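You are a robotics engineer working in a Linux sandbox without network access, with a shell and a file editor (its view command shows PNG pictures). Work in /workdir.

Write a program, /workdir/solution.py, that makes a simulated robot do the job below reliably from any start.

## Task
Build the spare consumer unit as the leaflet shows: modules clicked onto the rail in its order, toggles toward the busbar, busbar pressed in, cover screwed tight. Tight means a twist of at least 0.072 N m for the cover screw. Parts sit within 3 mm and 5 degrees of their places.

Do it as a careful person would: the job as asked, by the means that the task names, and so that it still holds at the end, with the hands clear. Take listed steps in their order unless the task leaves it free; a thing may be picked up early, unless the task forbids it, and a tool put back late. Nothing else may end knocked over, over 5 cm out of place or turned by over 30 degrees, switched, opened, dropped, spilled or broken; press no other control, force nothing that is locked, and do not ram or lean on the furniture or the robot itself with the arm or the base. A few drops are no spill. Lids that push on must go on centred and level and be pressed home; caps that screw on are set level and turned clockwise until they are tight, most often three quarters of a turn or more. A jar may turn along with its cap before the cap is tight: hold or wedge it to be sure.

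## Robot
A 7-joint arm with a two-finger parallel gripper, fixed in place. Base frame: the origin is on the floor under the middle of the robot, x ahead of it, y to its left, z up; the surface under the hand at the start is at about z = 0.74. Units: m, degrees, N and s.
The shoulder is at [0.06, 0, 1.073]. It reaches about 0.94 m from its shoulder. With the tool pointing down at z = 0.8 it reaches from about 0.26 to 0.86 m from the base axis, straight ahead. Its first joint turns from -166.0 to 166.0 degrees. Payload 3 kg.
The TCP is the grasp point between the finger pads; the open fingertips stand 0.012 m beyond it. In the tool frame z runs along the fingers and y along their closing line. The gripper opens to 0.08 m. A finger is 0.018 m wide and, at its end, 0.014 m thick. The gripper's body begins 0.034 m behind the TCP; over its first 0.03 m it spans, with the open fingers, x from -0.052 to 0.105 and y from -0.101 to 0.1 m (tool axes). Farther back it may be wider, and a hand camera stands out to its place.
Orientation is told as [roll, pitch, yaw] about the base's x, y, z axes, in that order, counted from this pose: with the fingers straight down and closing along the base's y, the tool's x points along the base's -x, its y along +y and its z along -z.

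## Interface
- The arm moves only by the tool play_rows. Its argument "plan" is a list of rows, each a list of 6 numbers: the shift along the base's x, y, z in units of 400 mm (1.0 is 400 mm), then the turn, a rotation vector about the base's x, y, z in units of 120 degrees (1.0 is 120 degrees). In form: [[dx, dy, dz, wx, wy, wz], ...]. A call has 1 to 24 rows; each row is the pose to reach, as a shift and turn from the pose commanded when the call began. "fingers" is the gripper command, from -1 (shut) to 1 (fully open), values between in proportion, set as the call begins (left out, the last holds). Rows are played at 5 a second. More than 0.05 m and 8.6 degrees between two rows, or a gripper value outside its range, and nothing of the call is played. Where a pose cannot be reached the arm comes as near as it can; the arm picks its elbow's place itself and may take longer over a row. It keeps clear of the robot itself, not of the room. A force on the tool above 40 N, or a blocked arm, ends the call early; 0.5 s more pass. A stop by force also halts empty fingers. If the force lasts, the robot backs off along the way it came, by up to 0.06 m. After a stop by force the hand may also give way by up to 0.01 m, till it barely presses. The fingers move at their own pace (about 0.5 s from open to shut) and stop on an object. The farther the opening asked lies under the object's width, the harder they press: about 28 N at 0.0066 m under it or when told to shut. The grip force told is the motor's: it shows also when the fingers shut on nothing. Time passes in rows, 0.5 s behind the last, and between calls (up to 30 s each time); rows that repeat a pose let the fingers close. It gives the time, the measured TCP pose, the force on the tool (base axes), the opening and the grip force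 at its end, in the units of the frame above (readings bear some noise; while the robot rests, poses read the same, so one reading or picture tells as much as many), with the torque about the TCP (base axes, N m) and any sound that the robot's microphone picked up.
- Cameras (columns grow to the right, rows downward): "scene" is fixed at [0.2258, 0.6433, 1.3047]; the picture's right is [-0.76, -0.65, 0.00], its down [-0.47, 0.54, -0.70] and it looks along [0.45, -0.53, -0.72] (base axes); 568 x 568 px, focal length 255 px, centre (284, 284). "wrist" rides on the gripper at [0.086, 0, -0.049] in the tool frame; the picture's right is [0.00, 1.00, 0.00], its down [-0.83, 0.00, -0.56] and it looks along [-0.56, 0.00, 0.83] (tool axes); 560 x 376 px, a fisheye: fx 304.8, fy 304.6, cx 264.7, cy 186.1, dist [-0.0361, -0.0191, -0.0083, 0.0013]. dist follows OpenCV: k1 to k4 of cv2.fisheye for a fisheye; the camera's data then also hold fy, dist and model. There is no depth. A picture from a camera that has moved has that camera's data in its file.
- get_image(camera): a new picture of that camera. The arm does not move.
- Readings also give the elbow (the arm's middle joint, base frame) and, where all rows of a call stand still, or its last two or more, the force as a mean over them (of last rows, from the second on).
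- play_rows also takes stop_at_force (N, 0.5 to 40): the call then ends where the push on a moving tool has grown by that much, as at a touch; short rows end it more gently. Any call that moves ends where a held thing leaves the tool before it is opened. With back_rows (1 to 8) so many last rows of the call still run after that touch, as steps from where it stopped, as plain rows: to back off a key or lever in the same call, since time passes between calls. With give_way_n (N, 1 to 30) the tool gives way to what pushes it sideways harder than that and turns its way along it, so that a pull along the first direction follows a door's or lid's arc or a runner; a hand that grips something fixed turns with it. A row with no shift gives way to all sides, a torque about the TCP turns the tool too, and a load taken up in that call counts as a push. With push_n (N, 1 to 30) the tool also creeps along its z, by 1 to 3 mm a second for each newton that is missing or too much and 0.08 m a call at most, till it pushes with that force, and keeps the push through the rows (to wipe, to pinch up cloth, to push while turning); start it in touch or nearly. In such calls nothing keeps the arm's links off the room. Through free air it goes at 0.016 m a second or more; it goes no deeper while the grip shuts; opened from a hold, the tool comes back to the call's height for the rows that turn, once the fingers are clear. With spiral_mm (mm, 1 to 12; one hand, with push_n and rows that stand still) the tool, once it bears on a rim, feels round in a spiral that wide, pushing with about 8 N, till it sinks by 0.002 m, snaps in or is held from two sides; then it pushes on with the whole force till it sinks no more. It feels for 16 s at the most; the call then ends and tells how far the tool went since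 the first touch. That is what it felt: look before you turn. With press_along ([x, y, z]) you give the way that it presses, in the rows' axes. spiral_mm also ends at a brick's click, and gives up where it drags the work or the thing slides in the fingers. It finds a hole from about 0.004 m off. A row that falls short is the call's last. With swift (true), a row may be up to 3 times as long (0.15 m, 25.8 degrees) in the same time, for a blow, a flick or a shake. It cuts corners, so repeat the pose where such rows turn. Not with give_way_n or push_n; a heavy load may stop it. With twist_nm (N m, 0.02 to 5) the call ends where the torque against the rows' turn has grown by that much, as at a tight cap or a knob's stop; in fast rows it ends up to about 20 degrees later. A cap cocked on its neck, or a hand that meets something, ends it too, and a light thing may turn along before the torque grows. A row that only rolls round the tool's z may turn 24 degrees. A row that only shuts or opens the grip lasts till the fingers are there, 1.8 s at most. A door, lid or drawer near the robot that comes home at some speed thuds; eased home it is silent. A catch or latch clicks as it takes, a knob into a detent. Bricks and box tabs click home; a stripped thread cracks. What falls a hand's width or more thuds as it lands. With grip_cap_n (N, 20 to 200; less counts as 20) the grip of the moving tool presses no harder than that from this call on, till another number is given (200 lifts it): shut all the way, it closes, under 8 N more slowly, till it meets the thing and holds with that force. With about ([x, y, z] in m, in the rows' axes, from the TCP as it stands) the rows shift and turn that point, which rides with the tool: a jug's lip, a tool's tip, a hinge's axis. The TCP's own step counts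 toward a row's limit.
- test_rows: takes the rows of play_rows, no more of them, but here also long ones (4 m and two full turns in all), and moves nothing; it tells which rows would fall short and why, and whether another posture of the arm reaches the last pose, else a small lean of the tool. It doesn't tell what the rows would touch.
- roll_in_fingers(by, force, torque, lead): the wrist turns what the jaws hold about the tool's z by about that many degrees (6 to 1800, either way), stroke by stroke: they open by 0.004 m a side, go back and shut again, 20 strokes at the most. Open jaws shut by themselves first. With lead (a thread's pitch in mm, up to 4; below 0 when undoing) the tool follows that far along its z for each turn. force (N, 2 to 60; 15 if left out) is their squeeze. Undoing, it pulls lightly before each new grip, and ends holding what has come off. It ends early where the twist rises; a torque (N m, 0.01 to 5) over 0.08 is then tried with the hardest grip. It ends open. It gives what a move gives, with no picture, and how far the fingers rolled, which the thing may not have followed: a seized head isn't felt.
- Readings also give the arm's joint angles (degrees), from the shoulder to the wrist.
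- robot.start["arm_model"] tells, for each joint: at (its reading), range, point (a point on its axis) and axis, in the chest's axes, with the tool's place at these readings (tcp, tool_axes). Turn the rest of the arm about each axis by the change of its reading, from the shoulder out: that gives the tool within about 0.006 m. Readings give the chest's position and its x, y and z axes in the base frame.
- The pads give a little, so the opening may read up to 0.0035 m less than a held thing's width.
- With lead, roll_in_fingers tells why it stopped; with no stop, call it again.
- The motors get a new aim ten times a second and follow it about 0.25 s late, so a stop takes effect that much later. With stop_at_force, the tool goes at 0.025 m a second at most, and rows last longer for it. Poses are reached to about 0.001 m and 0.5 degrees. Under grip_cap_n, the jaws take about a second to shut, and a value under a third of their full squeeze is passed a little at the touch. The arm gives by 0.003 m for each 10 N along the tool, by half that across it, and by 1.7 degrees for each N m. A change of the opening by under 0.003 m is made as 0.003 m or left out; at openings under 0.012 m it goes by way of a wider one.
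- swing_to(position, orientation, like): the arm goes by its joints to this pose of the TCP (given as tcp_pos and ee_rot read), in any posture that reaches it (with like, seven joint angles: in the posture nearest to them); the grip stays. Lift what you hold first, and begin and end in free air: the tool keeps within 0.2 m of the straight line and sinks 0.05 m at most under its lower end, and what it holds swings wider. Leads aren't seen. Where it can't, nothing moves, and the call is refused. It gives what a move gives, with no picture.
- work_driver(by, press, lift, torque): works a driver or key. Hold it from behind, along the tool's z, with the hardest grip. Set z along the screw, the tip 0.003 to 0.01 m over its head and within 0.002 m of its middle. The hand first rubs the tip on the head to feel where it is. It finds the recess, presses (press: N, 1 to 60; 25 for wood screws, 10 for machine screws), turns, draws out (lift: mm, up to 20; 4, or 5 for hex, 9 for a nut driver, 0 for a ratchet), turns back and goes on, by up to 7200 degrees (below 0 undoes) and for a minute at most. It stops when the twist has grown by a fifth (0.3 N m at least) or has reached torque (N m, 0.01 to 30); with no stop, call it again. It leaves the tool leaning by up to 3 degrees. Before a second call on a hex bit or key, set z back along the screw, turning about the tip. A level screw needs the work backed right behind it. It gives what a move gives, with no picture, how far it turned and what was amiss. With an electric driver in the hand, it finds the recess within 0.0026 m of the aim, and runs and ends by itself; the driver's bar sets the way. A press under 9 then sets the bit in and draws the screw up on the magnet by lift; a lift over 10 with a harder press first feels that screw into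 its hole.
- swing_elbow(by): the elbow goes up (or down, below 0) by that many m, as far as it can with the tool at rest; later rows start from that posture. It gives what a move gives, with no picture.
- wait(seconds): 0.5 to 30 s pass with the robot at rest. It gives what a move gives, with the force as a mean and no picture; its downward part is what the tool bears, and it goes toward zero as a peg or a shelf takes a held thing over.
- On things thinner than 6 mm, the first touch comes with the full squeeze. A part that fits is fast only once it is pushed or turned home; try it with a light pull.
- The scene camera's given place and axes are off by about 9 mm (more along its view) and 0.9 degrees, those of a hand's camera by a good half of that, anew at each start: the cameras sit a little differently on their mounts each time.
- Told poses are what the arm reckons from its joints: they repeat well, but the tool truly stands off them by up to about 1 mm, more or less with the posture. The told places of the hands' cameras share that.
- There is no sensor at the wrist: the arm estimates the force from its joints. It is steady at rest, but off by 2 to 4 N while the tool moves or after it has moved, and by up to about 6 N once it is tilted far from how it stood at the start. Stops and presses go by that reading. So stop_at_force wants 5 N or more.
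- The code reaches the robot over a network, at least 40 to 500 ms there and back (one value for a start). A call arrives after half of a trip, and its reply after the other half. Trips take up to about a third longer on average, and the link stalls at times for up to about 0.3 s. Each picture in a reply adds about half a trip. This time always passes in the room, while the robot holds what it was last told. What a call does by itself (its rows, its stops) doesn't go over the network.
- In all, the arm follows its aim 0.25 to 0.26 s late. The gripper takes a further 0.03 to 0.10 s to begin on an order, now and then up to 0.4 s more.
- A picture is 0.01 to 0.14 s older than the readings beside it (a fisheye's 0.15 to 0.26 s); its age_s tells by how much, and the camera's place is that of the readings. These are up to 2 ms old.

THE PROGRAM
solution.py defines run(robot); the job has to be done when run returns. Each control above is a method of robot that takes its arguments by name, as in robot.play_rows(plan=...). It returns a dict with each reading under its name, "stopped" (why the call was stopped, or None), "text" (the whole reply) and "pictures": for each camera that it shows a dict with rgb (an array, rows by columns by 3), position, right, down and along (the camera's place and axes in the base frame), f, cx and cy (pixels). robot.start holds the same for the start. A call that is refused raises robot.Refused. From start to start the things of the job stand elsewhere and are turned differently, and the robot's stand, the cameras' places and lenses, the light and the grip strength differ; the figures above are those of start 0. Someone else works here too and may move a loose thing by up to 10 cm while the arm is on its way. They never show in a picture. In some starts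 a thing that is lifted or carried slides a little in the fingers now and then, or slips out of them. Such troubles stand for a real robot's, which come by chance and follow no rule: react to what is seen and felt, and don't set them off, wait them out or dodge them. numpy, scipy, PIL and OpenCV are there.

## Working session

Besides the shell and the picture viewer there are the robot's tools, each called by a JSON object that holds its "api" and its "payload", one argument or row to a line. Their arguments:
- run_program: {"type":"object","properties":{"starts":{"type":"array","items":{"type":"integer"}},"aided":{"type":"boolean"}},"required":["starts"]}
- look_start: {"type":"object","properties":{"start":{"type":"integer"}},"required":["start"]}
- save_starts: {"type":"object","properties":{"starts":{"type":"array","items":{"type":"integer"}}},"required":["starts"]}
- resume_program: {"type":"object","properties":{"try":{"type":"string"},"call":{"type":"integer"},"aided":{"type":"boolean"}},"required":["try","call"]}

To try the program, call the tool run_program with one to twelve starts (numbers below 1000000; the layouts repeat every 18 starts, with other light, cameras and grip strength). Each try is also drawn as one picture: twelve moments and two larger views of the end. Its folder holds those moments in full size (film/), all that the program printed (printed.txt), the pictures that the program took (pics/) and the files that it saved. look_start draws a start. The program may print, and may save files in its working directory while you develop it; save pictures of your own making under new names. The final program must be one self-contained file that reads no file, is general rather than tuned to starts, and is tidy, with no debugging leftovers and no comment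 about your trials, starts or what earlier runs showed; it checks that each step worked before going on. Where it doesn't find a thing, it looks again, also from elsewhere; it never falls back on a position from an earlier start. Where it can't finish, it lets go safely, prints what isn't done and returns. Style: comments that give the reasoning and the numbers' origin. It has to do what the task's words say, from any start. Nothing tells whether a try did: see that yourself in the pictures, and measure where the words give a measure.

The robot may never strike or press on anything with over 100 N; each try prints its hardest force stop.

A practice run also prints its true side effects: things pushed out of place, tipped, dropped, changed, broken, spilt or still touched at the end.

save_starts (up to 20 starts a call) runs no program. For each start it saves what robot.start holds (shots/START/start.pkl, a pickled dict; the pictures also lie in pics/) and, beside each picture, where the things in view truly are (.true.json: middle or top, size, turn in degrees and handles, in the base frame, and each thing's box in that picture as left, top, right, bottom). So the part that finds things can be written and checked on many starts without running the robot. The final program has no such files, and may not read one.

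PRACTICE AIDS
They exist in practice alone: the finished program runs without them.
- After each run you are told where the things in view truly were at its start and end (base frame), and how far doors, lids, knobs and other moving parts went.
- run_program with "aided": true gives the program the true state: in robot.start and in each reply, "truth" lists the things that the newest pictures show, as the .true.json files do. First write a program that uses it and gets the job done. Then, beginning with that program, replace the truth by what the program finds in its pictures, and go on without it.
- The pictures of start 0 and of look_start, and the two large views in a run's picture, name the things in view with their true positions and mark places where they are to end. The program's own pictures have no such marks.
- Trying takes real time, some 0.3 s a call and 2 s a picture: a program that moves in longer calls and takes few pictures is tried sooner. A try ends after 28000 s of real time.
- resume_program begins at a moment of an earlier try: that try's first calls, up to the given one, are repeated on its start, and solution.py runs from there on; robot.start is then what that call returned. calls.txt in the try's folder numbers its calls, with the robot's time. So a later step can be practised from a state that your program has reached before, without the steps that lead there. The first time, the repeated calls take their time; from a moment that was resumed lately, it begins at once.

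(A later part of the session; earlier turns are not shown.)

```bash
cd /workdir; ls -la . src dev | head -100; wc -l src/*.py; cat build.sh; cat o
```

```text
.:
total 80
drwxr-xr-x  9 agent agent  4096 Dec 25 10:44 .
drwxr-xr-x 22 root  root   4096 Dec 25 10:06 ..
-rwxr-xr-x  1 agent agent   126 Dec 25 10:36 build.sh
drwxr-xr-x  2 agent agent  4096 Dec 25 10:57 data
drwxr-xr-x  2 agent agent  4096 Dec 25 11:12 dev
-rwxr-xr-x  1 agent agent    78 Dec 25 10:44 o
drwxr-xr-x  2 agent agent  4096 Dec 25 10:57 pics
drwxr-xr-x 23 agent agent  4096 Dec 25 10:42 runs
drwxr-xr-x 20 agent agent  4096 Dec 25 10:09 shots
-rw-r--r--  1 agent agent 36474 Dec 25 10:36 solution.py
drwxr-xr-x  2 agent agent  4096 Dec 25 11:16 src
drwxr-xr-x  3 agent agent  4096 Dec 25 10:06 start0

dev:
total 88
drwxr-xr-x 2 agent agent  4096 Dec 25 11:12 .
drwxr-xr-x 9 agent agent  4096 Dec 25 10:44 ..
-rw-r--r-- 1 agent agent  1249 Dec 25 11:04 f1.py
-rw-r--r-- 1 agent agent   545 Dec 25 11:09 f2.py
-rw-r--r-- 1 agent agent  1168 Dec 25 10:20 g1.py
-rw-r--r-- 1 agent agent   726 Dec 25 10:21 g2.py
-rw-r--r-- 1 agent agent  1806 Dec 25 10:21 g3.py
-rw-r--r-- 1 agent agent   911 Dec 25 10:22 g4.py
-rw-r--r-- 1 agent agent  3928 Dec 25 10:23 g5.py
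-rw-r--r-- 1 agent agent  2040 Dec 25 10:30 g6.py
-rw-r--r-- 1 agent agent 10542 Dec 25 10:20 geo.py
-rw-r--r-- 1 agent agent   748 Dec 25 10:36 hooks.py
-rw-r--r-- 1 agent agent  2842 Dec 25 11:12 off.py
-rw-r--r-- 1 agent agent   930 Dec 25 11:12 p1.py
-rw-r--r-- 1 agent agent   994 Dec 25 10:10 t1.py
-rw-r--r-- 1 agent agent  2408 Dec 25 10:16 t2.py
-rw-r--r-- 1 agent agent  1962 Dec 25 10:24 t3.py
-rw-r--r-- 1 agent agent   719 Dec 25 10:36 t4.py
-rw-r--r-- 1 agent agent   708 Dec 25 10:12 vw.py
-rw-r--r-- 1 agent agent  2500 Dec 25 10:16 xlib.py

src:
total 76
drwxr-xr-x 2 agent agent  4096 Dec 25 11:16 .
drwxr-xr-x 9 agent agent  4096 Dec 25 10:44 ..
-rw-r--r-- 1 agent agent 13056 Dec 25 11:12 a_geom.py
-rw-r--r-- 1 agent agent  7227 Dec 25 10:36 b_arm.py
-rw-r--r-- 1 agent agent 12146 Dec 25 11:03 c_sight.py
-rw-r--r-- 1 agent agent 11360 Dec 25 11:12 d_find.py
-rw-r--r-- 1 agent agent 11079 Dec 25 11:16 e_plan.py
-rw-r--r-- 1 agent agent  4367 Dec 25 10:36 f_bench.py
  294 src/a_geom.py
  144 src/b_arm.py
  237 src/c_sight.py
  215 src/d_find.py
  207 src/e_plan.py
   87 src/f_bench.py
 1184 total
#!/bin/bash
cd /workdir; cat src/[a-z]_*.py "$@" > solution.py; python3 -c "import ast;ast.parse(open('solution.py').read())"
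#!/bin/bash
cd /workdir/dev; PYTHONPATH=/workdir/dev:$PYTHONPATH python3 "$@"
```

```bash
cd /workdir; cat src/a_geom.py src/b_arm.py
```

```text
"""Builds the spare consumer unit: nine modules, the busbar, the cover and its two screws.

The parts are known by their shapes. The hand camera finds each one, the shape's edges are
fitted to the pictures, and every grip is planned against all the shapes found so far.

Lengths are in metres unless a table says mm. Poses are 4x4 matrices in the robot's base
frame. The "board frame" stands on the board under the middle of the unit, with x toward
the terminal strips, y to the left along the rail and z up.
"""
import collections
import functools
import itertools

import cv2
import numpy as np
from scipy.optimize import least_squares
from scipy.spatial.transform import Rotation

MM = 0.001
X, Y, Z = np.eye(3)


class Trouble(Exception):
    """A step went wrong in a way that a fresh look and another go may mend."""


class Slipped(Trouble):
    """The held thing has left the fingers."""


# ---------------------------------------------------------------------------- poses

def pose(at=(0, 0, 0), rotation=None):
    result = np.eye(4)
    result[:3, 3] = at
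    if rotation is not None:
        result[:3, :3] = rotation
    return result


def shift(x=0.0, y=0.0, z=0.0):
    return pose((x, y, z))


def turn(axis, degrees):
    return pose(rotation=cv2.Rodrigues(np.radians(degrees) * np.asarray(axis, float))[0])


def inverse(m):
    return pose(-m[:3, :3].T @ m[:3, 3], m[:3, :3].T)


def carry(m, points):
    """Points of the frame m, told in the frame that m is told in."""
    return np.asarray(points) @ m[:3, :3].T + m[:3, 3]


def unit(v):
    return v / np.maximum(np.linalg.norm(v, axis=-1, keepdims=True), 1e-12)


def rotation_between(a, b):
    """The rotation vector (radians, base axes) that turns pose a into pose b."""
    return Rotation.from_matrix(b[:3, :3] @ a[:3, :3].T).as_rotvec()


def gap(a, b):
    """How far two poses are apart: (metres, degrees)."""
    return np.linalg.norm(a[:3, 3] - b[:3, 3]), np.degrees(np.linalg.norm(rotation_between(a, b)))


def nudged(m, step, pivot):
    """m shifted by step[:3] and turned by the rotation vector step[3:] about a point."""
    rotation = cv2.Rodrigues(np.array(step[3:], float))[0]
    return pose(pivot + step[:3] - rotation @ pivot, rotation) @ m


def blend(a, b, part):
    step = np.r_[b[:3, 3] - a[:3, 3], rotation_between(a, b)]
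    return nudged(a, step * part, a[:3, 3])


def bearing(v):
    return np.degrees(np.arctan2(v[1], v[0]))


def wrap(degrees):
    return (degrees + 180) % 360 - 180


FINGERS_DOWN = np.diag([-1.0, 1.0, -1.0, 1.0])


def tool_pose(at, yaw, pitch=0.0):
    """A positive pitch lifts the camera's side of the hand; the closing line stays level."""
    return pose(at) @ turn(Z, yaw) @ turn(Y, pitch) @ FINGERS_DOWN


def tool_yaw(m):
    return bearing(m[:3, 1]) - 90


# ---------------------------------------------------------------------------- shapes

class Shape:
    """A solid of boxes (x0, x1, y0, y1, z0, z1, paint) and of cylinders along z
    (x, y, radius, z0, z1, paint), with drilled holes (x, y, radius, z). All in mm.
    It can rest on level ground when turned about its x by any of the angles in rests."""

    def __init__(self, boxes=(), cylinders=(), holes=(), step=2.5, rests=(0,)):
        self.rests = [turn(X, angle) for angle in rests]
        self.boxes = np.sort(np.array([b[:6] for b in boxes], float).reshape(-1, 3, 2), 2) * MM
        self.cylinders = np.array([c[:5] for c in cylinders], float).reshape(-1, 5) * MM
        self.holes = np.array(holes, float).reshape(-1, 4) * MM
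        self.paints = np.array([part[-1] for part in (*boxes, *cylinders)] + ["air"])
        self.step = step * MM
        round_hulls = [[[x - r, x + r], [y - r, y + r], [z0, z1]]
                       for x, y, r, z0, z1 in self.cylinders]
        self.hulls = np.concatenate([self.boxes, np.reshape(round_hulls, (-1, 3, 2))])
        self.low, self.high = self.hulls[:, :, 0].min(0), self.hulls[:, :, 1].max(0)
        self.middle = (self.low + self.high) / 2
        self.radius = np.linalg.norm(self.high - self.middle)
        self.edges, self.tangents = self._edges()
        self.skin, self.normals, self.skin_paints = self._skin()

    def _spread(self, low, high, step=None):
        count = max(1, int((high - low) / (step or self.step)))
        return low + (np.arange(count) + 0.5) / count * (high - low)

    def _ring(self, radius):
        angles = self._spread(0, 2 * np.pi, min(0.5, self.step / radius))
        return np.stack([np.cos(angles), np.sin(angles), 0 * angles], 1)

    def _distances(self, points):
        """Signed distance of each point to each part."""
        p = points[:, None]
        over = np.maximum(self.boxes[:, :, 0] - p, p - self.boxes[:, :, 1])
        x, y, radius, z0, z1 = self.cylinders.T
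        round_over = np.stack([np.hypot(p[..., 0] - x, p[..., 1] - y) - radius,
                               np.maximum(z0 - p[..., 2], p[..., 2] - z1)], 2)
        return np.hstack([np.linalg.norm(np.maximum(o, 0), axis=2) + np.minimum(o.max(2), 0)
                          for o in (over, round_over)])

    def distance(self, points):
        return self._distances(points).min(1)

    def paint_at(self, points):
        inside = self._distances(points) <= 0
        return self.paints[np.c_[inside, np.ones(len(points), bool)].argmax(1)]

    def _edges(self):
        """Points on the creases and paint borders, with the direction of each."""
        rows = []  # point, and the two directions across its edge
        for box, k in itertools.product(self.boxes, range(3)):
            i, j = (k + 1) % 3, (k + 2) % 3
            for a, b, c in itertools.product(box[i], box[j], self._spread(*box[k])):
                rows.append((np.roll([c, a, b], k), np.eye(3)[i], np.eye(3)[j]))
        for x, y, radius, z0, z1 in self.cylinders:
            rows += [(e * radius + (x, y, z), e, Z) for z in (z0, z1) for e in self._ring(radius)]
        p, a, b = np.array(rows).transpose(1, 0, 2)
        around = np.stack([self.paint_at(p + 0.1 * MM * (s * a + t * b))
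                           for s in (1, -1) for t in (1, -1)], 1)
        air = (around == "air").sum(1)
        kinds = np.array([len(set(row)) for row in around])
        real = (air % 2 == 1) | ((air == 2) & (kinds == 3))
        points, tangents = [p[real]], [np.cross(a, b)[real]]
        for x, y, radius, z in self.holes:
            points.append(self._ring(radius) * radius + (x, y, z))
            tangents.append(np.cross(Z, self._ring(radius)))
        return np.vstack(points), np.vstack(tangents)

    def _skin(self):
        """Points on the faces, with their normals and paints."""
        rows = []
        for box, k, side in itertools.product(self.boxes, range(3), (0, 1)):
            across = [self._spread(*box[(k + n) % 3], 2 * self.step) for n in (1, 2)]
            rows += [(np.roll([box[k, side], a, b], k), np.eye(3)[k] * (2 * side - 1))
                     for a, b in itertools.product(*across)]
        for x, y, radius, z0, z1 in self.cylinders:
            rows += [(e * radius + (x, y, z), e) for e in self._ring(radius)[::2]
                     for z in self._spread(z0, z1, 2 * self.step)]
            rows += [((x, y, z0), -Z), ((x, y, z1), Z)]
        p, n = np.array(rows).transpose(1, 0, 2)
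        bare = self.distance(p + 0.1 * MM * n) > 0
        return p[bare], n[bare], self.paint_at(p[bare] - 0.1 * MM * n[bare])

    def outline(self, eye):
        """The edges, and the contours that the cylinders show to an eye at this place."""
        points, tangents = [self.edges], [self.tangents]
        for x, y, radius, z0, z1 in self.cylinders:
            toward = eye[:2] - (x, y)
            half = np.arccos(min(1.0, radius / np.linalg.norm(toward)))
            z = self._spread(z0, z1)
            for angle in np.arctan2(toward[1], toward[0]) + np.array([half, -half]):
                side = np.array([np.cos(angle), np.sin(angle), 0]) * radius * 1.005 + (x, y, 0)
                points.append(side + z[:, None] * Z)
                tangents.append(np.tile(Z, (len(z), 1)))
        return np.vstack(points), np.vstack(tangents)

    def depth(self, eye, rays):
        """How far each ray from the eye runs before it meets the solid."""
        rays = np.where(np.abs(rays) < 1e-9, 1e-9, rays)
        a, b = ((self.hulls[:, :, side] - eye) / rays[:, None] for side in (0, 1))
        near, far = np.minimum(a, b).max(2), np.maximum(a, b).min(2)
        if len(self.cylinders):
            off = eye[:2] - self.cylinders[:, :2]
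            qa, qb = (rays[:, :2] ** 2).sum(1)[:, None], rays[:, :2] @ off.T
            root = np.sqrt(np.maximum(qb ** 2 - qa * ((off ** 2).sum(1) - self.cylinders[:, 2] ** 2), 0))
            first = len(self.boxes)
            near[:, first:] = np.maximum(near[:, first:], (-qb - root) / qa)
            far[:, first:] = np.minimum(far[:, first:], (-qb + root) / qa)
        return np.where((near < far) & (near > 0), near, np.inf).min(1)


# The parts' sizes in mm, as measured on the parts themselves.
BOTH = (1, -1)
PITCH = 18 * MM          # of the modules on the rail; a module is 0.5 mm narrower
SEAT = 6.5 * MM          # a clicked module's foot over the board: rail 11.5 less notch 5
POST_Y = 113 * MM        # the threaded posts, and the cover's holes
POST_TOP = 69 * MM
COVER_TOP = 36.7 * MM    # over the cover's skirt; the plate is 3 mm thick
BENCH = -12 * MM         # the board's thickness

BASE = Shape(
    boxes=[(-75, 75, -128, 128, 0, 3.9, "white")]
    + [(72 * s, 75 * s, -128, 128, 3.9, 41.8, "white") for s in BOTH]
    + [(-72, 72, 125 * s, 128 * s, 3.9, 41.8, "white") for s in BOTH]
    + [(-17, 17, -103, 103, 3.9, 11.3, "steel")]
    + [(-13.8, 13.8, 99.6 * s, 103 * s, 11.3, 21.3, "grey") for s in BOTH]
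    + [(54.3, 66.2, 12.2 * s, 95.7 * s, 3.9, 24.6, "green" if s > 0 else "blue") for s in BOTH]
    + [(56, 64, 14 * s, 93.8 * s, 24.6, 32.2, "brass") for s in BOTH],
    cylinders=[(0, 113 * s, 5.95, 3.9, 68.9, "steel") for s in BOTH]
    + [(64 * s, 117 * t, 3.9, 3.9, 68, "steel") for s in BOTH for t in BOTH],
    holes=[(0, 113 * s, 2.6, 68.9) for s in BOTH], step=3.5)

# The board, with its two yellow rims, the busbar's slotted rest and the screws' block.
BOARD = Shape(
    boxes=[(-197.8, 97.8, -430, 430, -12, 0, "board")]
    + [(-197.8, 97.8, 422.8 * s, 430 * s, 0, 7, "yellow") for s in BOTH]
    + [(-150 + 1.6 * s, -150 + 11.9 * s, -49.8, 49.8, 0, 11.8, "wood") for s in BOTH]
    + [(-181.8, -157.8, -250.1, -170.2, 0, 15.7, "wood")],
    holes=[(-169.8, y, 2.75, 15.7) for y in (-233, -187.2)], step=5)

BENCH_TOP = (-0.248, 0.37, -0.6, 0.6)  # x and y, in the board frame

# An A3 sheet on its lower edge, in strips so that its slope shows in a map of heights.
LEAFLET = Shape([(0, 3, -210, 210, z, z + 11, "white") for z in range(0, 297, 11)], step=6)
LEAFLET.rests = [shift(z=5 * MM) @ turn(Y, 30)]

COVER = Shape(
    boxes=[(23 * s, 78.3 * s, -131.4, 131.4, 33.7, 36.7, "white") for s in BOTH]
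    + [(-23, 23, 99.5 * s, 131.4 * s, 33.7, 36.7, "white") for s in BOTH]
    + [(75.5 * s, 78.3 * s, -131.4, 131.4, 0, 33.7, "white") for s in BOTH]
    + [(-75.5, 75.5, 128.5 * s, 131.4 * s, 0, 33.7, "white") for s in BOTH]
    + [(40.3 * s, 51.7 * s, -44.5, 44.5, 36.7, 51.4, "grey") for s in BOTH],
    holes=[(0, 113 * s, 2.85, 36.7) for s in BOTH], step=3.5)

BUSBAR = Shape(
    boxes=[(-4.2, 4.2, -69.8, 69.8, 8.8, 16.8, "orange"), (-4.2, 4.2, -13.9, 13.9, 16.8, 25.8, "orange")]
    + [(-0.8, 0.8, y - 3, y + 3, 0, 8.8, "copper") for y in range(-63, 64, 18)], step=1.5)
BUSBAR.rests = [turn(Y, 90)]

# The screw's origin is the top of its head, the driver's is its tip; z runs to head and butt.
SCREW = Shape(cylinders=[(0, 0, 4.2, -4, 0, "steel"), (0, 0, 2.4, -17.5, -4, "steel")], step=0.7, rests=(82,))
DRIVER = Shape(cylinders=[(0, 0, 2.8, 2, 101, "steel"), (0, 0, 13.7, 101, 125, "orange"),
                          (0, 0, 15, 125, 141, "black"), (0, 0, 16.6, 141, 189, "black"),
                          (0, 0, 16.3, 189, 198, "orange"), (0, 0, 11, 198, 204, "orange")], step=2, rests=(87,))


def module_shape(units, nose, toggle):
    """A module on its foot, x along its length; slot and toggle are at the end toward -x."""
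    half = 9 * units - 0.27
    boxes = [(18 * s, 42 * s, -half, half, 0, 5.2, "white") for s in BOTH]
    boxes += [(-42, 42, -half, half, 5.2, 33, "white"), (-42, -37, -half, half, 33, 44.1, "white"),
              (-34, 42, -half, half, 33, 44.1, "white"), (-22.4, 22.4, -half, half, 44.1, 68, nose)]
    if toggle:
        boxes.append((-15.3, -9.5, 2.7 - half, half - 2.7, 68, 75.3, toggle))
    return Shape(boxes, step=2, rests=(0, 90, -90))


class Thing:
    """A shape and where it is; the pose is None until it has been found."""

    def __init__(self, name, shape, where=None):
        self.name, self.shape, self.pose = name, shape, where

    def placed(self, where):
        return Thing(self.name, self.shape, where)

    @property
    def middle(self):
        return carry(self.pose, self.shape.middle)


# ---------------------------------------------------------------------------- the arm

def read_pose(reply):
    rotation = Rotation.from_euler("xyz", reply["ee_rot"], degrees=True).as_matrix()
    return pose(reply["tcp_pos"], rotation) @ FINGERS_DOWN


class Joints:
    """The arm's kinematics from robot.start, to tell beforehand which poses it can reach."""

    def __init__(self, start):
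        model = start["arm_model"]
        chest = pose(start["chest position"], np.transpose(start["chest axes"]))
        self.zero = np.radians(model["at"])
        self.axes = unit(np.array(model["axis"]) @ chest[:3, :3].T)
        self.points = carry(chest, model["point"])
        self.tool = chest @ pose(model["tcp"], np.transpose(model["tool_axes"]))
        self.limits = np.array(model["range"], float)
        # The elbow is straight at 27 degrees, where the arm is singular; stay short of that.
        self.limits[3, 0] = 32

    def forward(self, angles):
        """For rows of joint angles (radians): the tool's poses, the joints' axes and points."""
        frame = np.tile(np.eye(4), (len(angles), 1, 1))
        axes, points = [], []
        for axis, point, angle in zip(self.axes, self.points, (angles - self.zero).T):
            axes.append(frame[:, :3, :3] @ axis)
            points.append(frame[:, :3, :3] @ point + frame[:, :3, 3])
            step = np.tile(np.eye(4), (len(angles), 1, 1))
            step[:, :3, :3] = Rotation.from_rotvec(angle[:, None] * axis).as_matrix()
            step[:, :3, 3] = point - step[:, :3, :3] @ point
            frame = frame @ step
        return frame @ self.tool, np.stack(axes, 1), np.stack(points, 1)

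    def roll_for(self, goal):
        """The last joint's angle if the arm stood in one upright plane (degrees)."""
        middle = self.limits[6].mean()
        return middle + wrap(bearing(goal[:3, 3] - self.points[0]) - tool_yaw(goal) - middle)

    def solve(self, goals):
        """Elbow-up postures (degrees) for tool poses, and each one's ease: the degrees that
        are left to the nearest joint limit, or -1 where the pose is out of reach."""
        goals = np.array(goals).reshape(-1, 4, 4)
        q = np.radians([[bearing(g[:3, 3] - self.points[0]), 30, 0, 100, 0, 50, self.roll_for(g)]
                        for g in goals])
        low, high = np.radians(self.limits).T
        freedom = np.array([1, 1, 0.1, 1, 1, 1, 1])  # the elbow stays nearly in that plane
        for _ in range(25):
            tools, axes, points = self.forward(q)
            twist = Rotation.from_matrix(goals[:, :3, :3] @ tools[:, :3, :3].transpose(0, 2, 1))
            miss = np.hstack([goals[:, :3, 3] - tools[:, :3, 3], 0.3 * twist.as_rotvec()])
            jacobian = np.concatenate([np.cross(axes, tools[:, None, :3, 3] - points), 0.3 * axes], 2)
            jacobian *= freedom[:, None]
            gram = jacobian.transpose(0, 2, 1) @ jacobian + 3e-4 * np.eye(6)
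            step = (jacobian @ np.linalg.solve(gram, miss[..., None]))[..., 0] * freedom
            q = np.clip(q + step / np.maximum(1, np.abs(step).max(1, keepdims=True) / 0.4), low, high)
        ease = np.degrees(np.minimum(q - low, high - q).min(1))
        return np.degrees(q), np.where(np.linalg.norm(miss, axis=1) < 1.5 * MM, ease, -1.0)


class Arm:
    """Moves in straight lines. Rows count from the commanded pose, which the robot doesn't
    tell: aim keeps track of it, and is set anew from the reading wherever nothing pushes."""

    def __init__(self, robot):
        self.robot = robot
        self.joints = Joints(robot.start)
        self._note(robot.start)
        self.aim = self.pose

    def _note(self, reply):
        self.reply = reply
        self.pose = read_pose(reply)
        self.opening = reply["gripper_width"]
        self.force = np.array(reply.get("mean force", reply["force"]), float)
        self.snapped = "snap" in str(reply.get("heard", ""))
        return reply

    def call(self, control, **arguments):
        """Any control that moves the arm by itself."""
        reply = self._note(getattr(self.robot, control)(**arguments))
        self.aim = self.pose
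        return reply

    def play(self, goals, **options):
        """Plays poses as rows; gives the reason if the robot stopped before the last."""
        for first in range(0, len(goals), 24):
            part = goals[first:first + 24]
            rows = [[*((g[:3, 3] - self.aim[:3, 3]) / 0.4),
                     *(np.degrees(rotation_between(self.aim, g)) / 120)] for g in part]
            stopped = self._note(self.robot.play_rows(plan=rows, **options))["stopped"]
            self.aim = self.pose if stopped else part[-1]
            if stopped:
                return stopped
        return None

    @staticmethod
    def line(start, goal, step, swing=8.0):
        metres, degrees = gap(start, goal)
        count = max(1, int(np.ceil(max(metres / step, degrees / swing))))
        return [blend(start, goal, (k + 1) / count) for k in range(count)]

    def move(self, *goals, step=0.04, swing=8.0, **options):
        """Through free air, by way of the given poses. Anything in the way is trouble."""
        rows = []
        for goal in goals:
            rows += self.line(rows[-1] if rows else self.aim, goal, step, swing)
        stopped = self.play(rows + rows[-1:], **options)
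        self.aim = self.pose
        metres, degrees = gap(self.pose, goals[-1])
        if stopped or metres > 5 * MM or degrees > 3:
            raise Trouble(stopped or f"the arm fell {metres / MM:.0f} mm and {degrees:.0f} degrees short")

    def settle(self, goal, **options):
        """A move, with what is left of the arm's 1 mm of tracking error taken out."""
        self.move(goal, **options)
        for _ in range(2):
            metres, degrees = gap(self.pose, goal)
            if metres > 0.35 * MM or degrees > 0.25:
                self.move(goal)

    def grip(self, opening):
        """Sets the fingers; a row that stands still lasts until they are there."""
        self.play([self.aim] * 2, fingers=float(np.clip(opening / 0.04 - 1, -1, 1)))

    def route(self, goal, height):
        """Poses that lead up to a height, across, and down to the goal. The hand turns
        the way that keeps its last joint inside its range, and goes round the robot."""
        start = self.aim
        a, b = (shift(z=max(0, height - m[2, 3])) @ m for m in (start, goal))
        azimuths = [bearing(m[:3, 3] - self.joints.points[0]) for m in (a, b)]
        spin = (azimuths[1] - azimuths[0]) - (self.joints.roll_for(b) - self.reply["joint angles"][6])
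        spin += wrap(tool_yaw(b) - tool_yaw(a) - spin)
        unspun = pose(b[:3, 3], turn(Z, -spin)[:3, :3] @ b[:3, :3])
        count = max(1, int(np.ceil(max(abs(spin), abs(azimuths[1] - azimuths[0])) / 20)))
        across = []
        for part in np.arange(1, count + 1) / count:
            m = blend(a, unspun, part)
            radius = np.interp(part, (0, 1), [np.hypot(*p[:2, 3]) for p in (a, b)])
            at = (*(unit(m[:2, 3]) * max(np.hypot(*m[:2, 3]), min(radius, 0.5))), m[2, 3])
            across.append(pose(at, turn(Z, spin * part)[:3, :3] @ m[:3, :3]))
        return [a] + across + [goal]
```

```bash
cd /workdir; cat src/c_sight.py src/d_find.py
```

```text
# ---------------------------------------------------------------------------- pictures

def hand_shape(opening):
    """The fingers and the hand's body as the camera sees them, a little oversize (tool frame)."""
    half = opening / MM / 2
    return [(-10.5, 10.5, s * (half - 1), s * (half + 15), -8, 10.5) for s in BOTH] \
        + [(-12, 12, s * (half + 5), s * (half + 30), -40, -6) for s in BOTH] \
        + [(-34, 34, -104, 104, -104, -34)]


class Boxes(Shape):
    """Bare boxes (mm) that only hide things or stand in the way."""

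    def __init__(self, boxes):
        self.boxes = self.hulls = np.sort(np.reshape(boxes, (-1, 3, 2)), 2) * MM
        self.cylinders = np.zeros((0, 5))
        self.low, self.high = self.hulls[:, :, 0].min(0), self.hulls[:, :, 1].max(0)
        self.middle = (self.low + self.high) / 2
        self.radius = np.linalg.norm(self.high - self.middle)


# The paints' log(red / green) and log(blue / green) once the picture is balanced on white.
CHROMAS = {"ground": [(0.08, -0.13), (0.13, -0.27), (0.2, -0.4)], "plain": [(0.01, -0.01), (-0.03, 0.05)],
           "blue": [(-0.4, 0.5)], "green": [(-0.55, -0.38)], "red": [(0.9, -0.1)],
           "orange": [(0.48, -0.55)], "yellow": [(0.16, -1.0)]}


def paint_maps(rgb, white):
    """For each paint, how likely each pixel is to show it. Shade changes brightness by a
    factor of two, so that counts only for telling white, grey and black apart."""
    log = np.log((rgb + 4) / np.float32(white + 4))
    u, v, bright = log[..., 0] - log[..., 1], log[..., 2] - log[..., 1], log.max(2)
    maps = {}
    for paint, centres in CHROMAS.items():
        spreads = [0.045 + 0.2 * max(0, float(np.hypot(*c)) - 0.2) for c in centres]
        maps[paint] = sum(np.exp(-0.5 * ((u - a) ** 2 + (v - b) ** 2) / s ** 2) / s ** 2
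                          for (a, b), s in zip(centres, spreads))
    total = sum(maps.values()) + 0.01
    maps = {paint: like / total for paint, like in maps.items()}

    def above(level):
        return np.clip((bright - level) / 0.4 + 0.5, 0, 1)

    plain = maps["steel"] = maps.pop("plain")
    maps["white"] = plain * above(-1.0)
    maps["grey"] = plain * above(-1.6) * (1 - above(0.0))
    maps["black"] = np.maximum(plain * (1 - above(-0.7)), 1 - above(-1.3))
    return maps


class Mount:
    """What is learnt of the hand camera: how it truly sits, as a correction to its told
    place (camera frame), and how it renders white."""

    def __init__(self):
        self.error, self.white = np.zeros(6), None

    @property
    def pose(self):
        return nudged(np.eye(4), self.error, np.zeros(3))


class View:
    """One picture of the hand camera, with all that is needed to measure in it."""

    def __init__(self, picture, tool, opening, mount):
        axes = np.transpose([picture[k] for k in ("right", "down", "along")])
        self.told = pose(picture["position"], Rotation.from_matrix(axes).as_matrix())
        self.mount, self.tool = mount, tool
        self.hand = Thing("hand", Boxes(hand_shape(opening)), tool)
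        self.focus = np.array([picture["f"], picture["fy"]])
        self.centre = np.array([picture["cx"], picture["cy"]])
        self.lens = np.r_[np.array(picture["dist"])[::-1], 1.0]
        self.rgb = cv2.GaussianBlur(np.float32(picture["rgb"]), (0, 0), 0.7)
        self.slopes = [cv2.Sobel(self.rgb, cv2.CV_32F, *d) / 8 for d in ((1, 0), (0, 1))]

    @property
    def pose(self):
        return self.told @ self.mount.pose

    def paints(self):
        white = self.mount.white
        if white is None:  # the unit, its cover or the leaflet is then the brightest thing
            pixels = self.rgb[self.rgb.max(2) < 248]
            white = np.median(pixels[pixels[:, 2] >= np.percentile(pixels[:, 2], 96)], 0)
        return paint_maps(self.rgb, white)

    def distances(self, paint):
        """For each pixel, how many pixels away the paint shows."""
        return cv2.distanceTransform(np.uint8(self.paints[paint] < 0.4), cv2.DIST_L2, 5)

    def project(self, points):
        """Pixels of points in the base frame (cv2.fisheye's model)."""
        p = carry(inverse(self.pose), points)
        off_axis = np.hypot(p[..., 0], p[..., 1]) + 1e-12
        angle = np.minimum(np.arctan2(off_axis, p[..., 2]), 1.15)
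        return p[..., :2] * (angle * np.polyval(self.lens, angle ** 2) / off_axis)[..., None] \
            * self.focus + self.centre

    def rays(self, pixels):
        flat = (np.asarray(pixels) - self.centre) / self.focus
        bent = np.linalg.norm(flat, axis=-1, keepdims=True)
        angle = bent
        for _ in range(6):
            angle = np.minimum(bent / np.polyval(self.lens, angle ** 2), 1.15)
        return np.concatenate([unit(flat) * np.sin(angle), np.cos(angle)], -1) @ self.pose[:3, :3].T

    def on_level(self, pixels, height):
        eye, rays = self.pose[:3, 3], self.rays(pixels)
        return eye + rays * ((height - eye[2]) / np.minimum(rays[..., 2:], -0.05))

    def sees(self, points, things=()):
        """Which points are in the picture's usable part and hidden by none of the things."""
        camera = self.pose
        eye = camera[:3, 3]
        ranges = np.linalg.norm(points - eye, axis=1)
        rays = (points - eye) / ranges[:, None]
        pixels = self.project(points)
        # The lens's image circle ends a little beyond 52 degrees off its axis.
        seen = (rays @ camera[:3, 2] > 0.615) & (pixels > 3).all(1) \
            & (pixels < np.array(self.rgb.shape[1::-1]) - 4).all(1)
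        for thing in (self.hand, *things):
            toward = thing.middle - eye
            along = np.clip(rays @ toward, 0, ranges)
            near = seen & (np.linalg.norm(rays * along[:, None] - toward, axis=1) < thing.shape.radius)
            if near.any():
                depth = thing.shape.depth(carry(inverse(thing.pose), eye), rays[near] @ thing.pose[:3, :3])
                seen[near] = depth > ranges[near] - 0.4 * MM
        return seen

    def sample(self, image, pixels):
        flat = np.float32(pixels).reshape(-1, 2)
        if not len(flat):
            return np.zeros(pixels.shape[:-1] + image.shape[2:], np.float32)
        padded = np.resize(flat, (-(-len(flat) // 1024), 1024, 2))  # remap limits each side's length
        values = cv2.remap(image, padded, None, cv2.INTER_LINEAR, borderMode=cv2.BORDER_REPLICATE)
        return values.reshape(-1, *image.shape[2:])[:len(flat)].reshape(*pixels.shape[:-1], *image.shape[2:])

    def outline(self, thing, others):
        """The thing's edge points that this picture shows: points, pixels and pixel normals."""
        points, tangents = thing.shape.outline(carry(inverse(thing.pose), self.pose[:3, 3]))
        points, tangents = carry(thing.pose, points), tangents @ thing.pose[:3, :3].T
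        seen = self.sees(points, (thing, *others))
        points, pixels = points[seen], self.project(points[seen])
        along = unit(self.project(points + 0.1 * MM * tangents[seen]) - pixels)
        return points, pixels, along[:, ::-1] * (1, -1)

    def faces(self, thing, others):
        """Points on the thing's faces that the picture shows well, and their paints."""
        points = carry(thing.pose, thing.shape.skin)
        facing = (unit(self.pose[:3, 3] - points) * (thing.shape.normals @ thing.pose[:3, :3].T)).sum(1) > 0.4
        facing[facing] = self.sees(points[facing], (thing, *others))
        return points[facing], thing.shape.skin_paints[facing]

    def contrast(self, pixels, normals):
        """The colour's slope across each normal; zero where the slope runs another way."""
        gx, gy = (self.sample(slope, pixels) for slope in self.slopes)
        nx, ny = normals[..., :1], normals[..., 1:]
        across = np.sqrt(((gx * nx + gy * ny) ** 2).mean(-1))
        along = np.sqrt(((gy * nx - gx * ny) ** 2).mean(-1))
        return np.where(along < 0.7 * across, across, 0)

    def nearest_edges(self, pixels, normals, reach):
        """For each point, the pixels along its normal to the likeliest edge, and a weight."""
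        offsets = np.arange(-reach - 0.7, reach + 0.71, 0.7)
        profile = self.contrast(pixels[:, None] + offsets[:, None] * normals[:, None], normals[:, None])
        left, peak, right = profile[:, :-2], profile[:, 1:-1], profile[:, 2:]
        # The pictures' grain makes slopes of up to about 1.5 grey levels a pixel.
        merit = np.sqrt(peak) * np.exp(-1.5 * (offsets[1:-1] / reach) ** 2) \
            * ((peak >= left) & (peak > right) & (peak > 1.5))
        best = (np.arange(len(pixels)), merit.argmax(1))
        a, b, c = left[best], peak[best], right[best]
        fraction = np.where(a * c > 0, 0.5 * (a - c) / np.minimum(a - 2 * b + c, -1e-6), 0)
        return offsets[1:-1][best[1]] + 0.7 * fraction, np.minimum(b / 8, 1) * (merit[best] > 0)


# How far a fit may move a thing at a time: x, y, z, then the turns about them (radians).
FREE = np.array([0.005, 0.005, 0.005, 0.1, 0.1, 0.1])
LEVEL = np.array([0.005, 0.005, 0.005, 1e-6, 1e-6, 0.1])
RESTING = np.array([0.005, 0.005, 1e-6, 1e-6, 1e-6, 0.1])
# The hand camera is off its told place by about 5 mm and half a degree.
MOUNT_SPREAD = np.array([0.005] * 3 + [0.01] * 3)


def fit(things, views, others=(), reaches=(5, 3, 2, 1.5), give=FREE, axes=np.eye(3), mount=None):
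    """Moves the things as one, and the camera's mount if given, until their edges lie on
    those of the pictures; reaches are the pixels within which each round seeks an edge, and
    give is told along the axes. Gives the share of the edges in sight that were found."""
    for reach in reaches:
        pivot = things[0].middle
        rows, misses, weights = [np.zeros((0, 12))], [np.zeros(0)], [np.zeros(0)]
        for view, thing in itertools.product(views, things):
            points, pixels, normals = view.outline(thing, [t for t in (*things, *others) if t is not thing])
            if len(points) < 3:
                continue
            miss, weight = view.nearest_edges(pixels, normals, reach)
            slope = np.stack([((view.project(points + 1e-5 * e) - pixels) * normals).sum(1) / 1e-5
                              for e in np.eye(3)], 1)
            camera = view.pose
            rows.append(np.hstack([slope @ axes, np.cross(points - pivot, slope) @ axes, -slope @ camera[:3, :3],
                                   -np.cross(points - camera[:3, 3], slope) @ camera[:3, :3]]))
            misses.append(miss)
            weights.append(weight)
        rows, misses, weights = np.vstack(rows), np.concatenate(misses), np.concatenate(weights)
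        if np.count_nonzero(weights) < 10:
            return 0.0
        prior = np.r_[give, MOUNT_SPREAD if mount else np.full(6, 1e-9)] ** -2.0
        pull = prior * np.r_[np.zeros(6), mount.error if mount else np.zeros(6)]
        step = np.zeros(12)
        for k in range(8):  # Cauchy weights, narrowing from the reach to 0.4 pixels
            w = weights / (1 + ((misses - rows @ step) / max(0.4, reach / (1 + k))) ** 2)
            step = np.linalg.solve(rows.T @ (rows * w[:, None]) + np.diag(prior), rows.T @ (w * misses) - pull)
        for thing in things:
            thing.pose = nudged(thing.pose, np.r_[axes @ step[:3], axes @ step[3:6]], pivot)
        if mount:
            mount.error = mount.error + step[6:]
    return float(np.mean((weights > 0) & (np.abs(misses - rows @ step) < 0.8)))


def slide(thing, views, others, shifts):
    """Shifts the thing by whichever of the shifts lays its edges on the most contrast."""
    merit = np.zeros(len(shifts))
    for view in views:
        points, _, normals = view.outline(thing, others)
        if len(points):
            every = 1 + len(points) // 300
            pixels = view.project(points[::every] + shifts[:, None])
            merit += np.minimum(view.contrast(pixels, normals[::every]), 8).sum(1) * every
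    thing.pose = pose(shifts[merit.argmax()]) @ thing.pose


def grid(reach, step, a=X, b=Y):
    line = np.arange(-round(reach / step), round(reach / step) + 1) * step
    return (line[:, None, None] * a + line[:, None] * b).reshape(-1, 3)


# ---------------------------------------------------------------------------- finding things

def blobs(mask, smallest):
    count, labels, stats, _ = cv2.connectedComponentsWithStats(np.uint8(mask))
    return [np.argwhere(labels == k)[:, ::-1] for k in range(1, count) if stats[k, 4] >= smallest]


def find_base(view):
    """The unit's base in one picture, or None. Its green and its blue terminal strip lie
    108 mm apart, which makes a guess of each such pair; the edges then decide."""
    board_top = 0.74 - BENCH  # the task gives the bench's height roughly
    spots = {paint: [view.on_level(b, board_top + 0.014).mean(0) for b in blobs(view.paints[paint] > 0.5, 25)]
             for paint in ("green", "blue")}
    best, best_share = None, 0.45
    for green, blue in itertools.product(spots["green"], spots["blue"]):
        if abs(np.linalg.norm(green - blue) - 0.108) > 0.025:
            continue
        for skew in (0, -5, 5):
            base = Thing("base", BASE, pose((*(green + blue)[:2] / 2, board_top))
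                         @ turn(Z, bearing(green - blue) - 90 + skew) @ shift(x=-0.056))
            slide(base, [view], (), grid(0.021, 0.0015))
            share = fit([base], [view], reaches=(5, 4, 3, 2, 1.5), give=LEVEL)
            if share > best_share and view.sees(carry(base.pose, BASE.edges)).mean() > 0.6:
                best, best_share = base, share
    return best


def colour_match(thing, views, others):
    """How well the pictures show the thing's paints. Each paint counts alike, so that a
    small toggle of the wrong colour spoils the match."""
    found = {}
    for view in views:
        points, paints = view.faces(thing, others)
        for paint in set(paints) & set(view.paints):
            pixels = view.project(points[paints == paint])
            found.setdefault(paint, []).extend(view.sample(view.paints[paint], pixels))
    means = [np.mean(values) for values in found.values()]
    return float(np.exp(np.log(np.add(means, 0.01)).mean())) if means else 0.0


def best_views(thing, views, others, count):
    """The views that show the most of the thing, from nearest."""
    def worth(view):
        seen = view.sees(carry(thing.pose, thing.shape.skin[::5]), others).mean()
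        return seen ** 2 / np.linalg.norm(view.pose[:3, 3] - thing.middle) ** 2
    return sorted(views, key=worth, reverse=True)[:count]


def lowered(shape, rotation):
    """The shape, turned so, as it rests on level ground with its middle over the origin."""
    x, y, _ = carry(rotation, shape.middle)
    return shift(-x, -y, -carry(rotation, shape.edges)[:, 2].min()) @ rotation


def ground_under(point, frame):
    """The height of the board or of the bench at a point, in the board frame."""
    local = carry(inverse(frame), point)
    return np.where((local[..., :2] > BOARD.low[:2]).all(-1) & (local[..., :2] < BOARD.high[:2]).all(-1), 0.0, BENCH)


class Plan:
    """The pictures thrown onto level planes over a part of the board frame. On the plane
    of a thing's top face all of them agree about its paint; elsewhere they smear."""

    def __init__(self, views, frame, area, cell, hiders=()):
        self.views, self.frame, self.cell, self.hiders = views, frame, cell, hiders
        self.cells = np.stack(np.meshgrid(np.arange(*area[:2], cell), np.arange(*area[2:], cell),
                                          [0.0], indexing="ij"), -1)[:, :, 0]
        self.cells[..., 2] = ground_under(carry(frame, self.cells), frame)
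        self.sights = {}

    def level(self, paint, height):
        if height not in self.sights:
            points = carry(self.frame, self.cells.reshape(-1, 3) + height * Z)
            self.sights[height] = []
            for view in self.views:
                steepness = unit(view.pose[:3, 3] - points)[:, 2]
                seen = np.flatnonzero(view.sees(points, self.hiders))
                self.sights[height].append((view, seen, view.project(points[seen]), steepness[seen] ** 4))
        total, weights = np.zeros((2, self.cells[..., 0].size), np.float32)
        for view, seen, pixels, weight in self.sights[height]:
            total[seen] += weight * view.sample(view.paints[paint], pixels)
            weights[seen] += weight
        return (total / (weights + 0.05)).reshape(self.cells.shape[:2])

    def guesses(self, shape, rest, taken, count):
        """The likeliest poses for a shape that rests so: where its top faces are filled
        with their paints and the rim around them is not."""
        spots = grid(shape.radius + 3 * self.cell, self.cell)
        size = int(np.sqrt(len(spots)))
        eye = Z * 20.0  # far enough for the rays to be parallel
        rays = unit(spots - eye)
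        depth = shape.depth(carry(inverse(rest), eye), rays @ rest[:3, :3])
        tops = eye + rays * (np.minimum(depth, 21)[:, None] + 0.05 * MM)
        paints = shape.paint_at(carry(inverse(rest), tops))
        heights = np.round(tops[:, 2] / (4 * self.cell)) * 4 * self.cell
        layers = []
        for paint, height in sorted(set(zip(paints, heights))):
            face = np.float32((paints == paint) & (heights == height)).reshape(size, size)
            if paint in self.views[0].paints and face.sum() > 3:
                rim = cv2.dilate(face, np.ones((5, 5))) * (paints != paint).reshape(size, size)
                layers.append(((face / face.sum() - 0.7 * rim / max(rim.sum(), 1)), np.sqrt(face.sum()),
                               self.level(paint, height)))
        yaws = np.arange(0, 360, 10)
        merit = np.zeros((len(yaws), *self.cells.shape[:2]), np.float32)
        for k, yaw in enumerate(yaws):
            spin = cv2.getRotationMatrix2D((size // 2, size // 2), float(yaw), 1)
            for kernel, weight, level in layers:
                merit[k] += weight * cv2.filter2D(level, -1, cv2.warpAffine(kernel, spin, (size, size)),
                                                  borderType=cv2.BORDER_CONSTANT)
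        merit /= sum(weight for _, weight, _ in layers)
        merit[:, taken] = -1
        found = []
        for _ in range(count):
            k, i, j = np.unravel_index(merit.argmax(), merit.shape)
            found.append((merit[k, i, j], self.frame @ pose(self.cells[i, j]) @ turn(Z, yaws[k]) @ rest))
            near = np.linalg.norm(self.cells - self.cells[i, j], axis=2) < 0.6 * shape.radius
            merit[(np.abs(wrap(yaws - yaws[k])) <= 40)[:, None, None] & near] = -1
        return found


def soak(thing, views, others):
    """Moves a thing until its faces lie within the patches of their paints. That is
    coarser than fitting edges, but draws it in from much further off."""
    probes = np.diag([0.0005] * 3 + [0.01] * 3)
    for _ in range(2):
        parts = []
        for view in views:
            points, paints = view.faces(thing, others)
            parts += [(view, view.distances(paint), carry(inverse(thing.pose), points[paints == paint][::3]))
                      for paint in set(paints) & set(view.paints)]
        if not parts:
            return

        def misses(step):
            where = nudged(thing.pose, step, thing.middle)
            return np.concatenate([v.sample(far, v.project(carry(where, p))) for v, far, p in parts])

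        for _ in range(6):
            miss = misses(np.zeros(6))
            slope = np.stack([misses(p) - misses(-p) for p in probes], 1) / 2
            weighted = slope.T / (1 + miss / 3)
            step = np.linalg.solve(weighted @ slope + 0.05 * np.eye(6), -weighted @ miss)
            thing.pose = nudged(thing.pose, 1.5 * probes @ step, thing.middle)


def measure(thing, views, others, frame):
    """Fits a thing that is about in place. It is taken to lie flat on the ground unless
    another pose fits clearly better. Gives a merit: 0.3 to 0.8 for a true fit."""
    views = best_views(thing, views, others, 5)
    reaches = (6, 4, 3, 2, 1.5)
    local = inverse(frame) @ thing.pose
    spot = pose((*carry(local, thing.shape.middle)[:2], ground_under(thing.middle, frame)))
    merit = fit([thing], views, others, reaches) * colour_match(thing, views, others)
    points = carry(thing.pose, thing.shape.skin)
    if (carry(inverse(frame), points)[:, 2] - ground_under(points, frame) < -3 * MM).mean() > 0.02:
        merit = 0.0
    for rotation in thing.shape.rests:
        spin = local[:3, :3] @ rotation[:3, :3].T
        if spin[2, 2] > 0.96:
            flat = thing.placed(frame @ spot @ turn(Z, bearing(spin[:, 0])) @ lowered(thing.shape, rotation))
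            flat_merit = fit([flat], views, others, reaches, RESTING) * colour_match(flat, views, others)
            if flat_merit > 0.9 * merit:
                thing.pose, merit = flat.pose, flat_merit
    return merit


def overlap(thing, others):
    """Whether a thing would reach more than about 3 mm into any of the others."""
    def enters(a, b):
        core = a.shape.skin[::3] - 2 * MM * a.shape.normals[::3]
        return b.shape.distance(carry(inverse(b.pose) @ a.pose, core)).min() < -1.5 * MM

    return any(np.linalg.norm(o.middle - thing.middle) < o.shape.radius + thing.shape.radius
               and (enters(thing, o) or enters(o, thing)) for o in others)


def find(thing, plan, others):
    """The best fit of a thing among a plan's guesses: (merit, pose)."""
    taken = Relief(others, plan.frame).under(plan.cells) > 20 * MM
    guesses = [g for rotation in thing.shape.rests
               for g in plan.guesses(thing.shape, lowered(thing.shape, rotation), taken, 8)]
    guesses = [thing.placed(where) for _, where in sorted(guesses, key=lambda g: -g[0])]
    raised = [o for o in others if o.shape is not BOARD]
    guesses = list(itertools.islice((g for g in guesses if not overlap(g, raised)), 6))
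    fits = [(0.0, None)]

    def weigh(guess):
        merit = measure(guess, plan.views, others, plan.frame)
        fits.append((merit * (not overlap(guess, others)), guess.pose))

    for guess in guesses:
        guess = guess.placed(guess.pose)
        slide(guess, best_views(guess, plan.views, others, 4), others, grid(0.008, 0.001))
        weigh(guess)
    if max(merit for merit, _ in fits) < 0.4:  # it may lean on something
        for guess, roll in itertools.product(guesses[:3], (0, -45, 45, -90, 90)):
            length = guess.pose[:3, np.argmax(thing.shape.high - thing.shape.low)]
            guess = guess.placed(nudged(guess.pose, np.r_[0, 0, 0, np.radians(roll) * length], guess.middle))
            soak(guess, best_views(guess, plan.views, others, 5), others)
            weigh(guess)
    return max(fits, key=lambda f: f[0])


def find_leaflet(views, others, frame):
    """The leaflet leans back on its stand behind the board; the hand has to keep off it."""
    best = (0.0, None)
    views = best_views(Thing("leaflet", LEAFLET, frame @ shift(x=0.15) @ LEAFLET.rests[0]), views, others, 4)
    shifts = grid(1, 1 / 15, 0.04 * frame[:3, 0], 0.045 * frame[:3, 1])
    for yaw, y in itertools.product(range(-8, 9, 4), (-0.09, 0, 0.09)):
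        leaflet = Thing("leaflet", LEAFLET, frame @ shift(0.145, y, BENCH) @ turn(Z, yaw) @ LEAFLET.rests[0])
        slide(leaflet, views, others, shifts)
        share = fit([leaflet], views, others, (10, 6, 4, 2, 1.5), RESTING)
        best = max(best, (share * colour_match(leaflet, views, others), leaflet.pose), key=lambda f: f[0])
    return best
```

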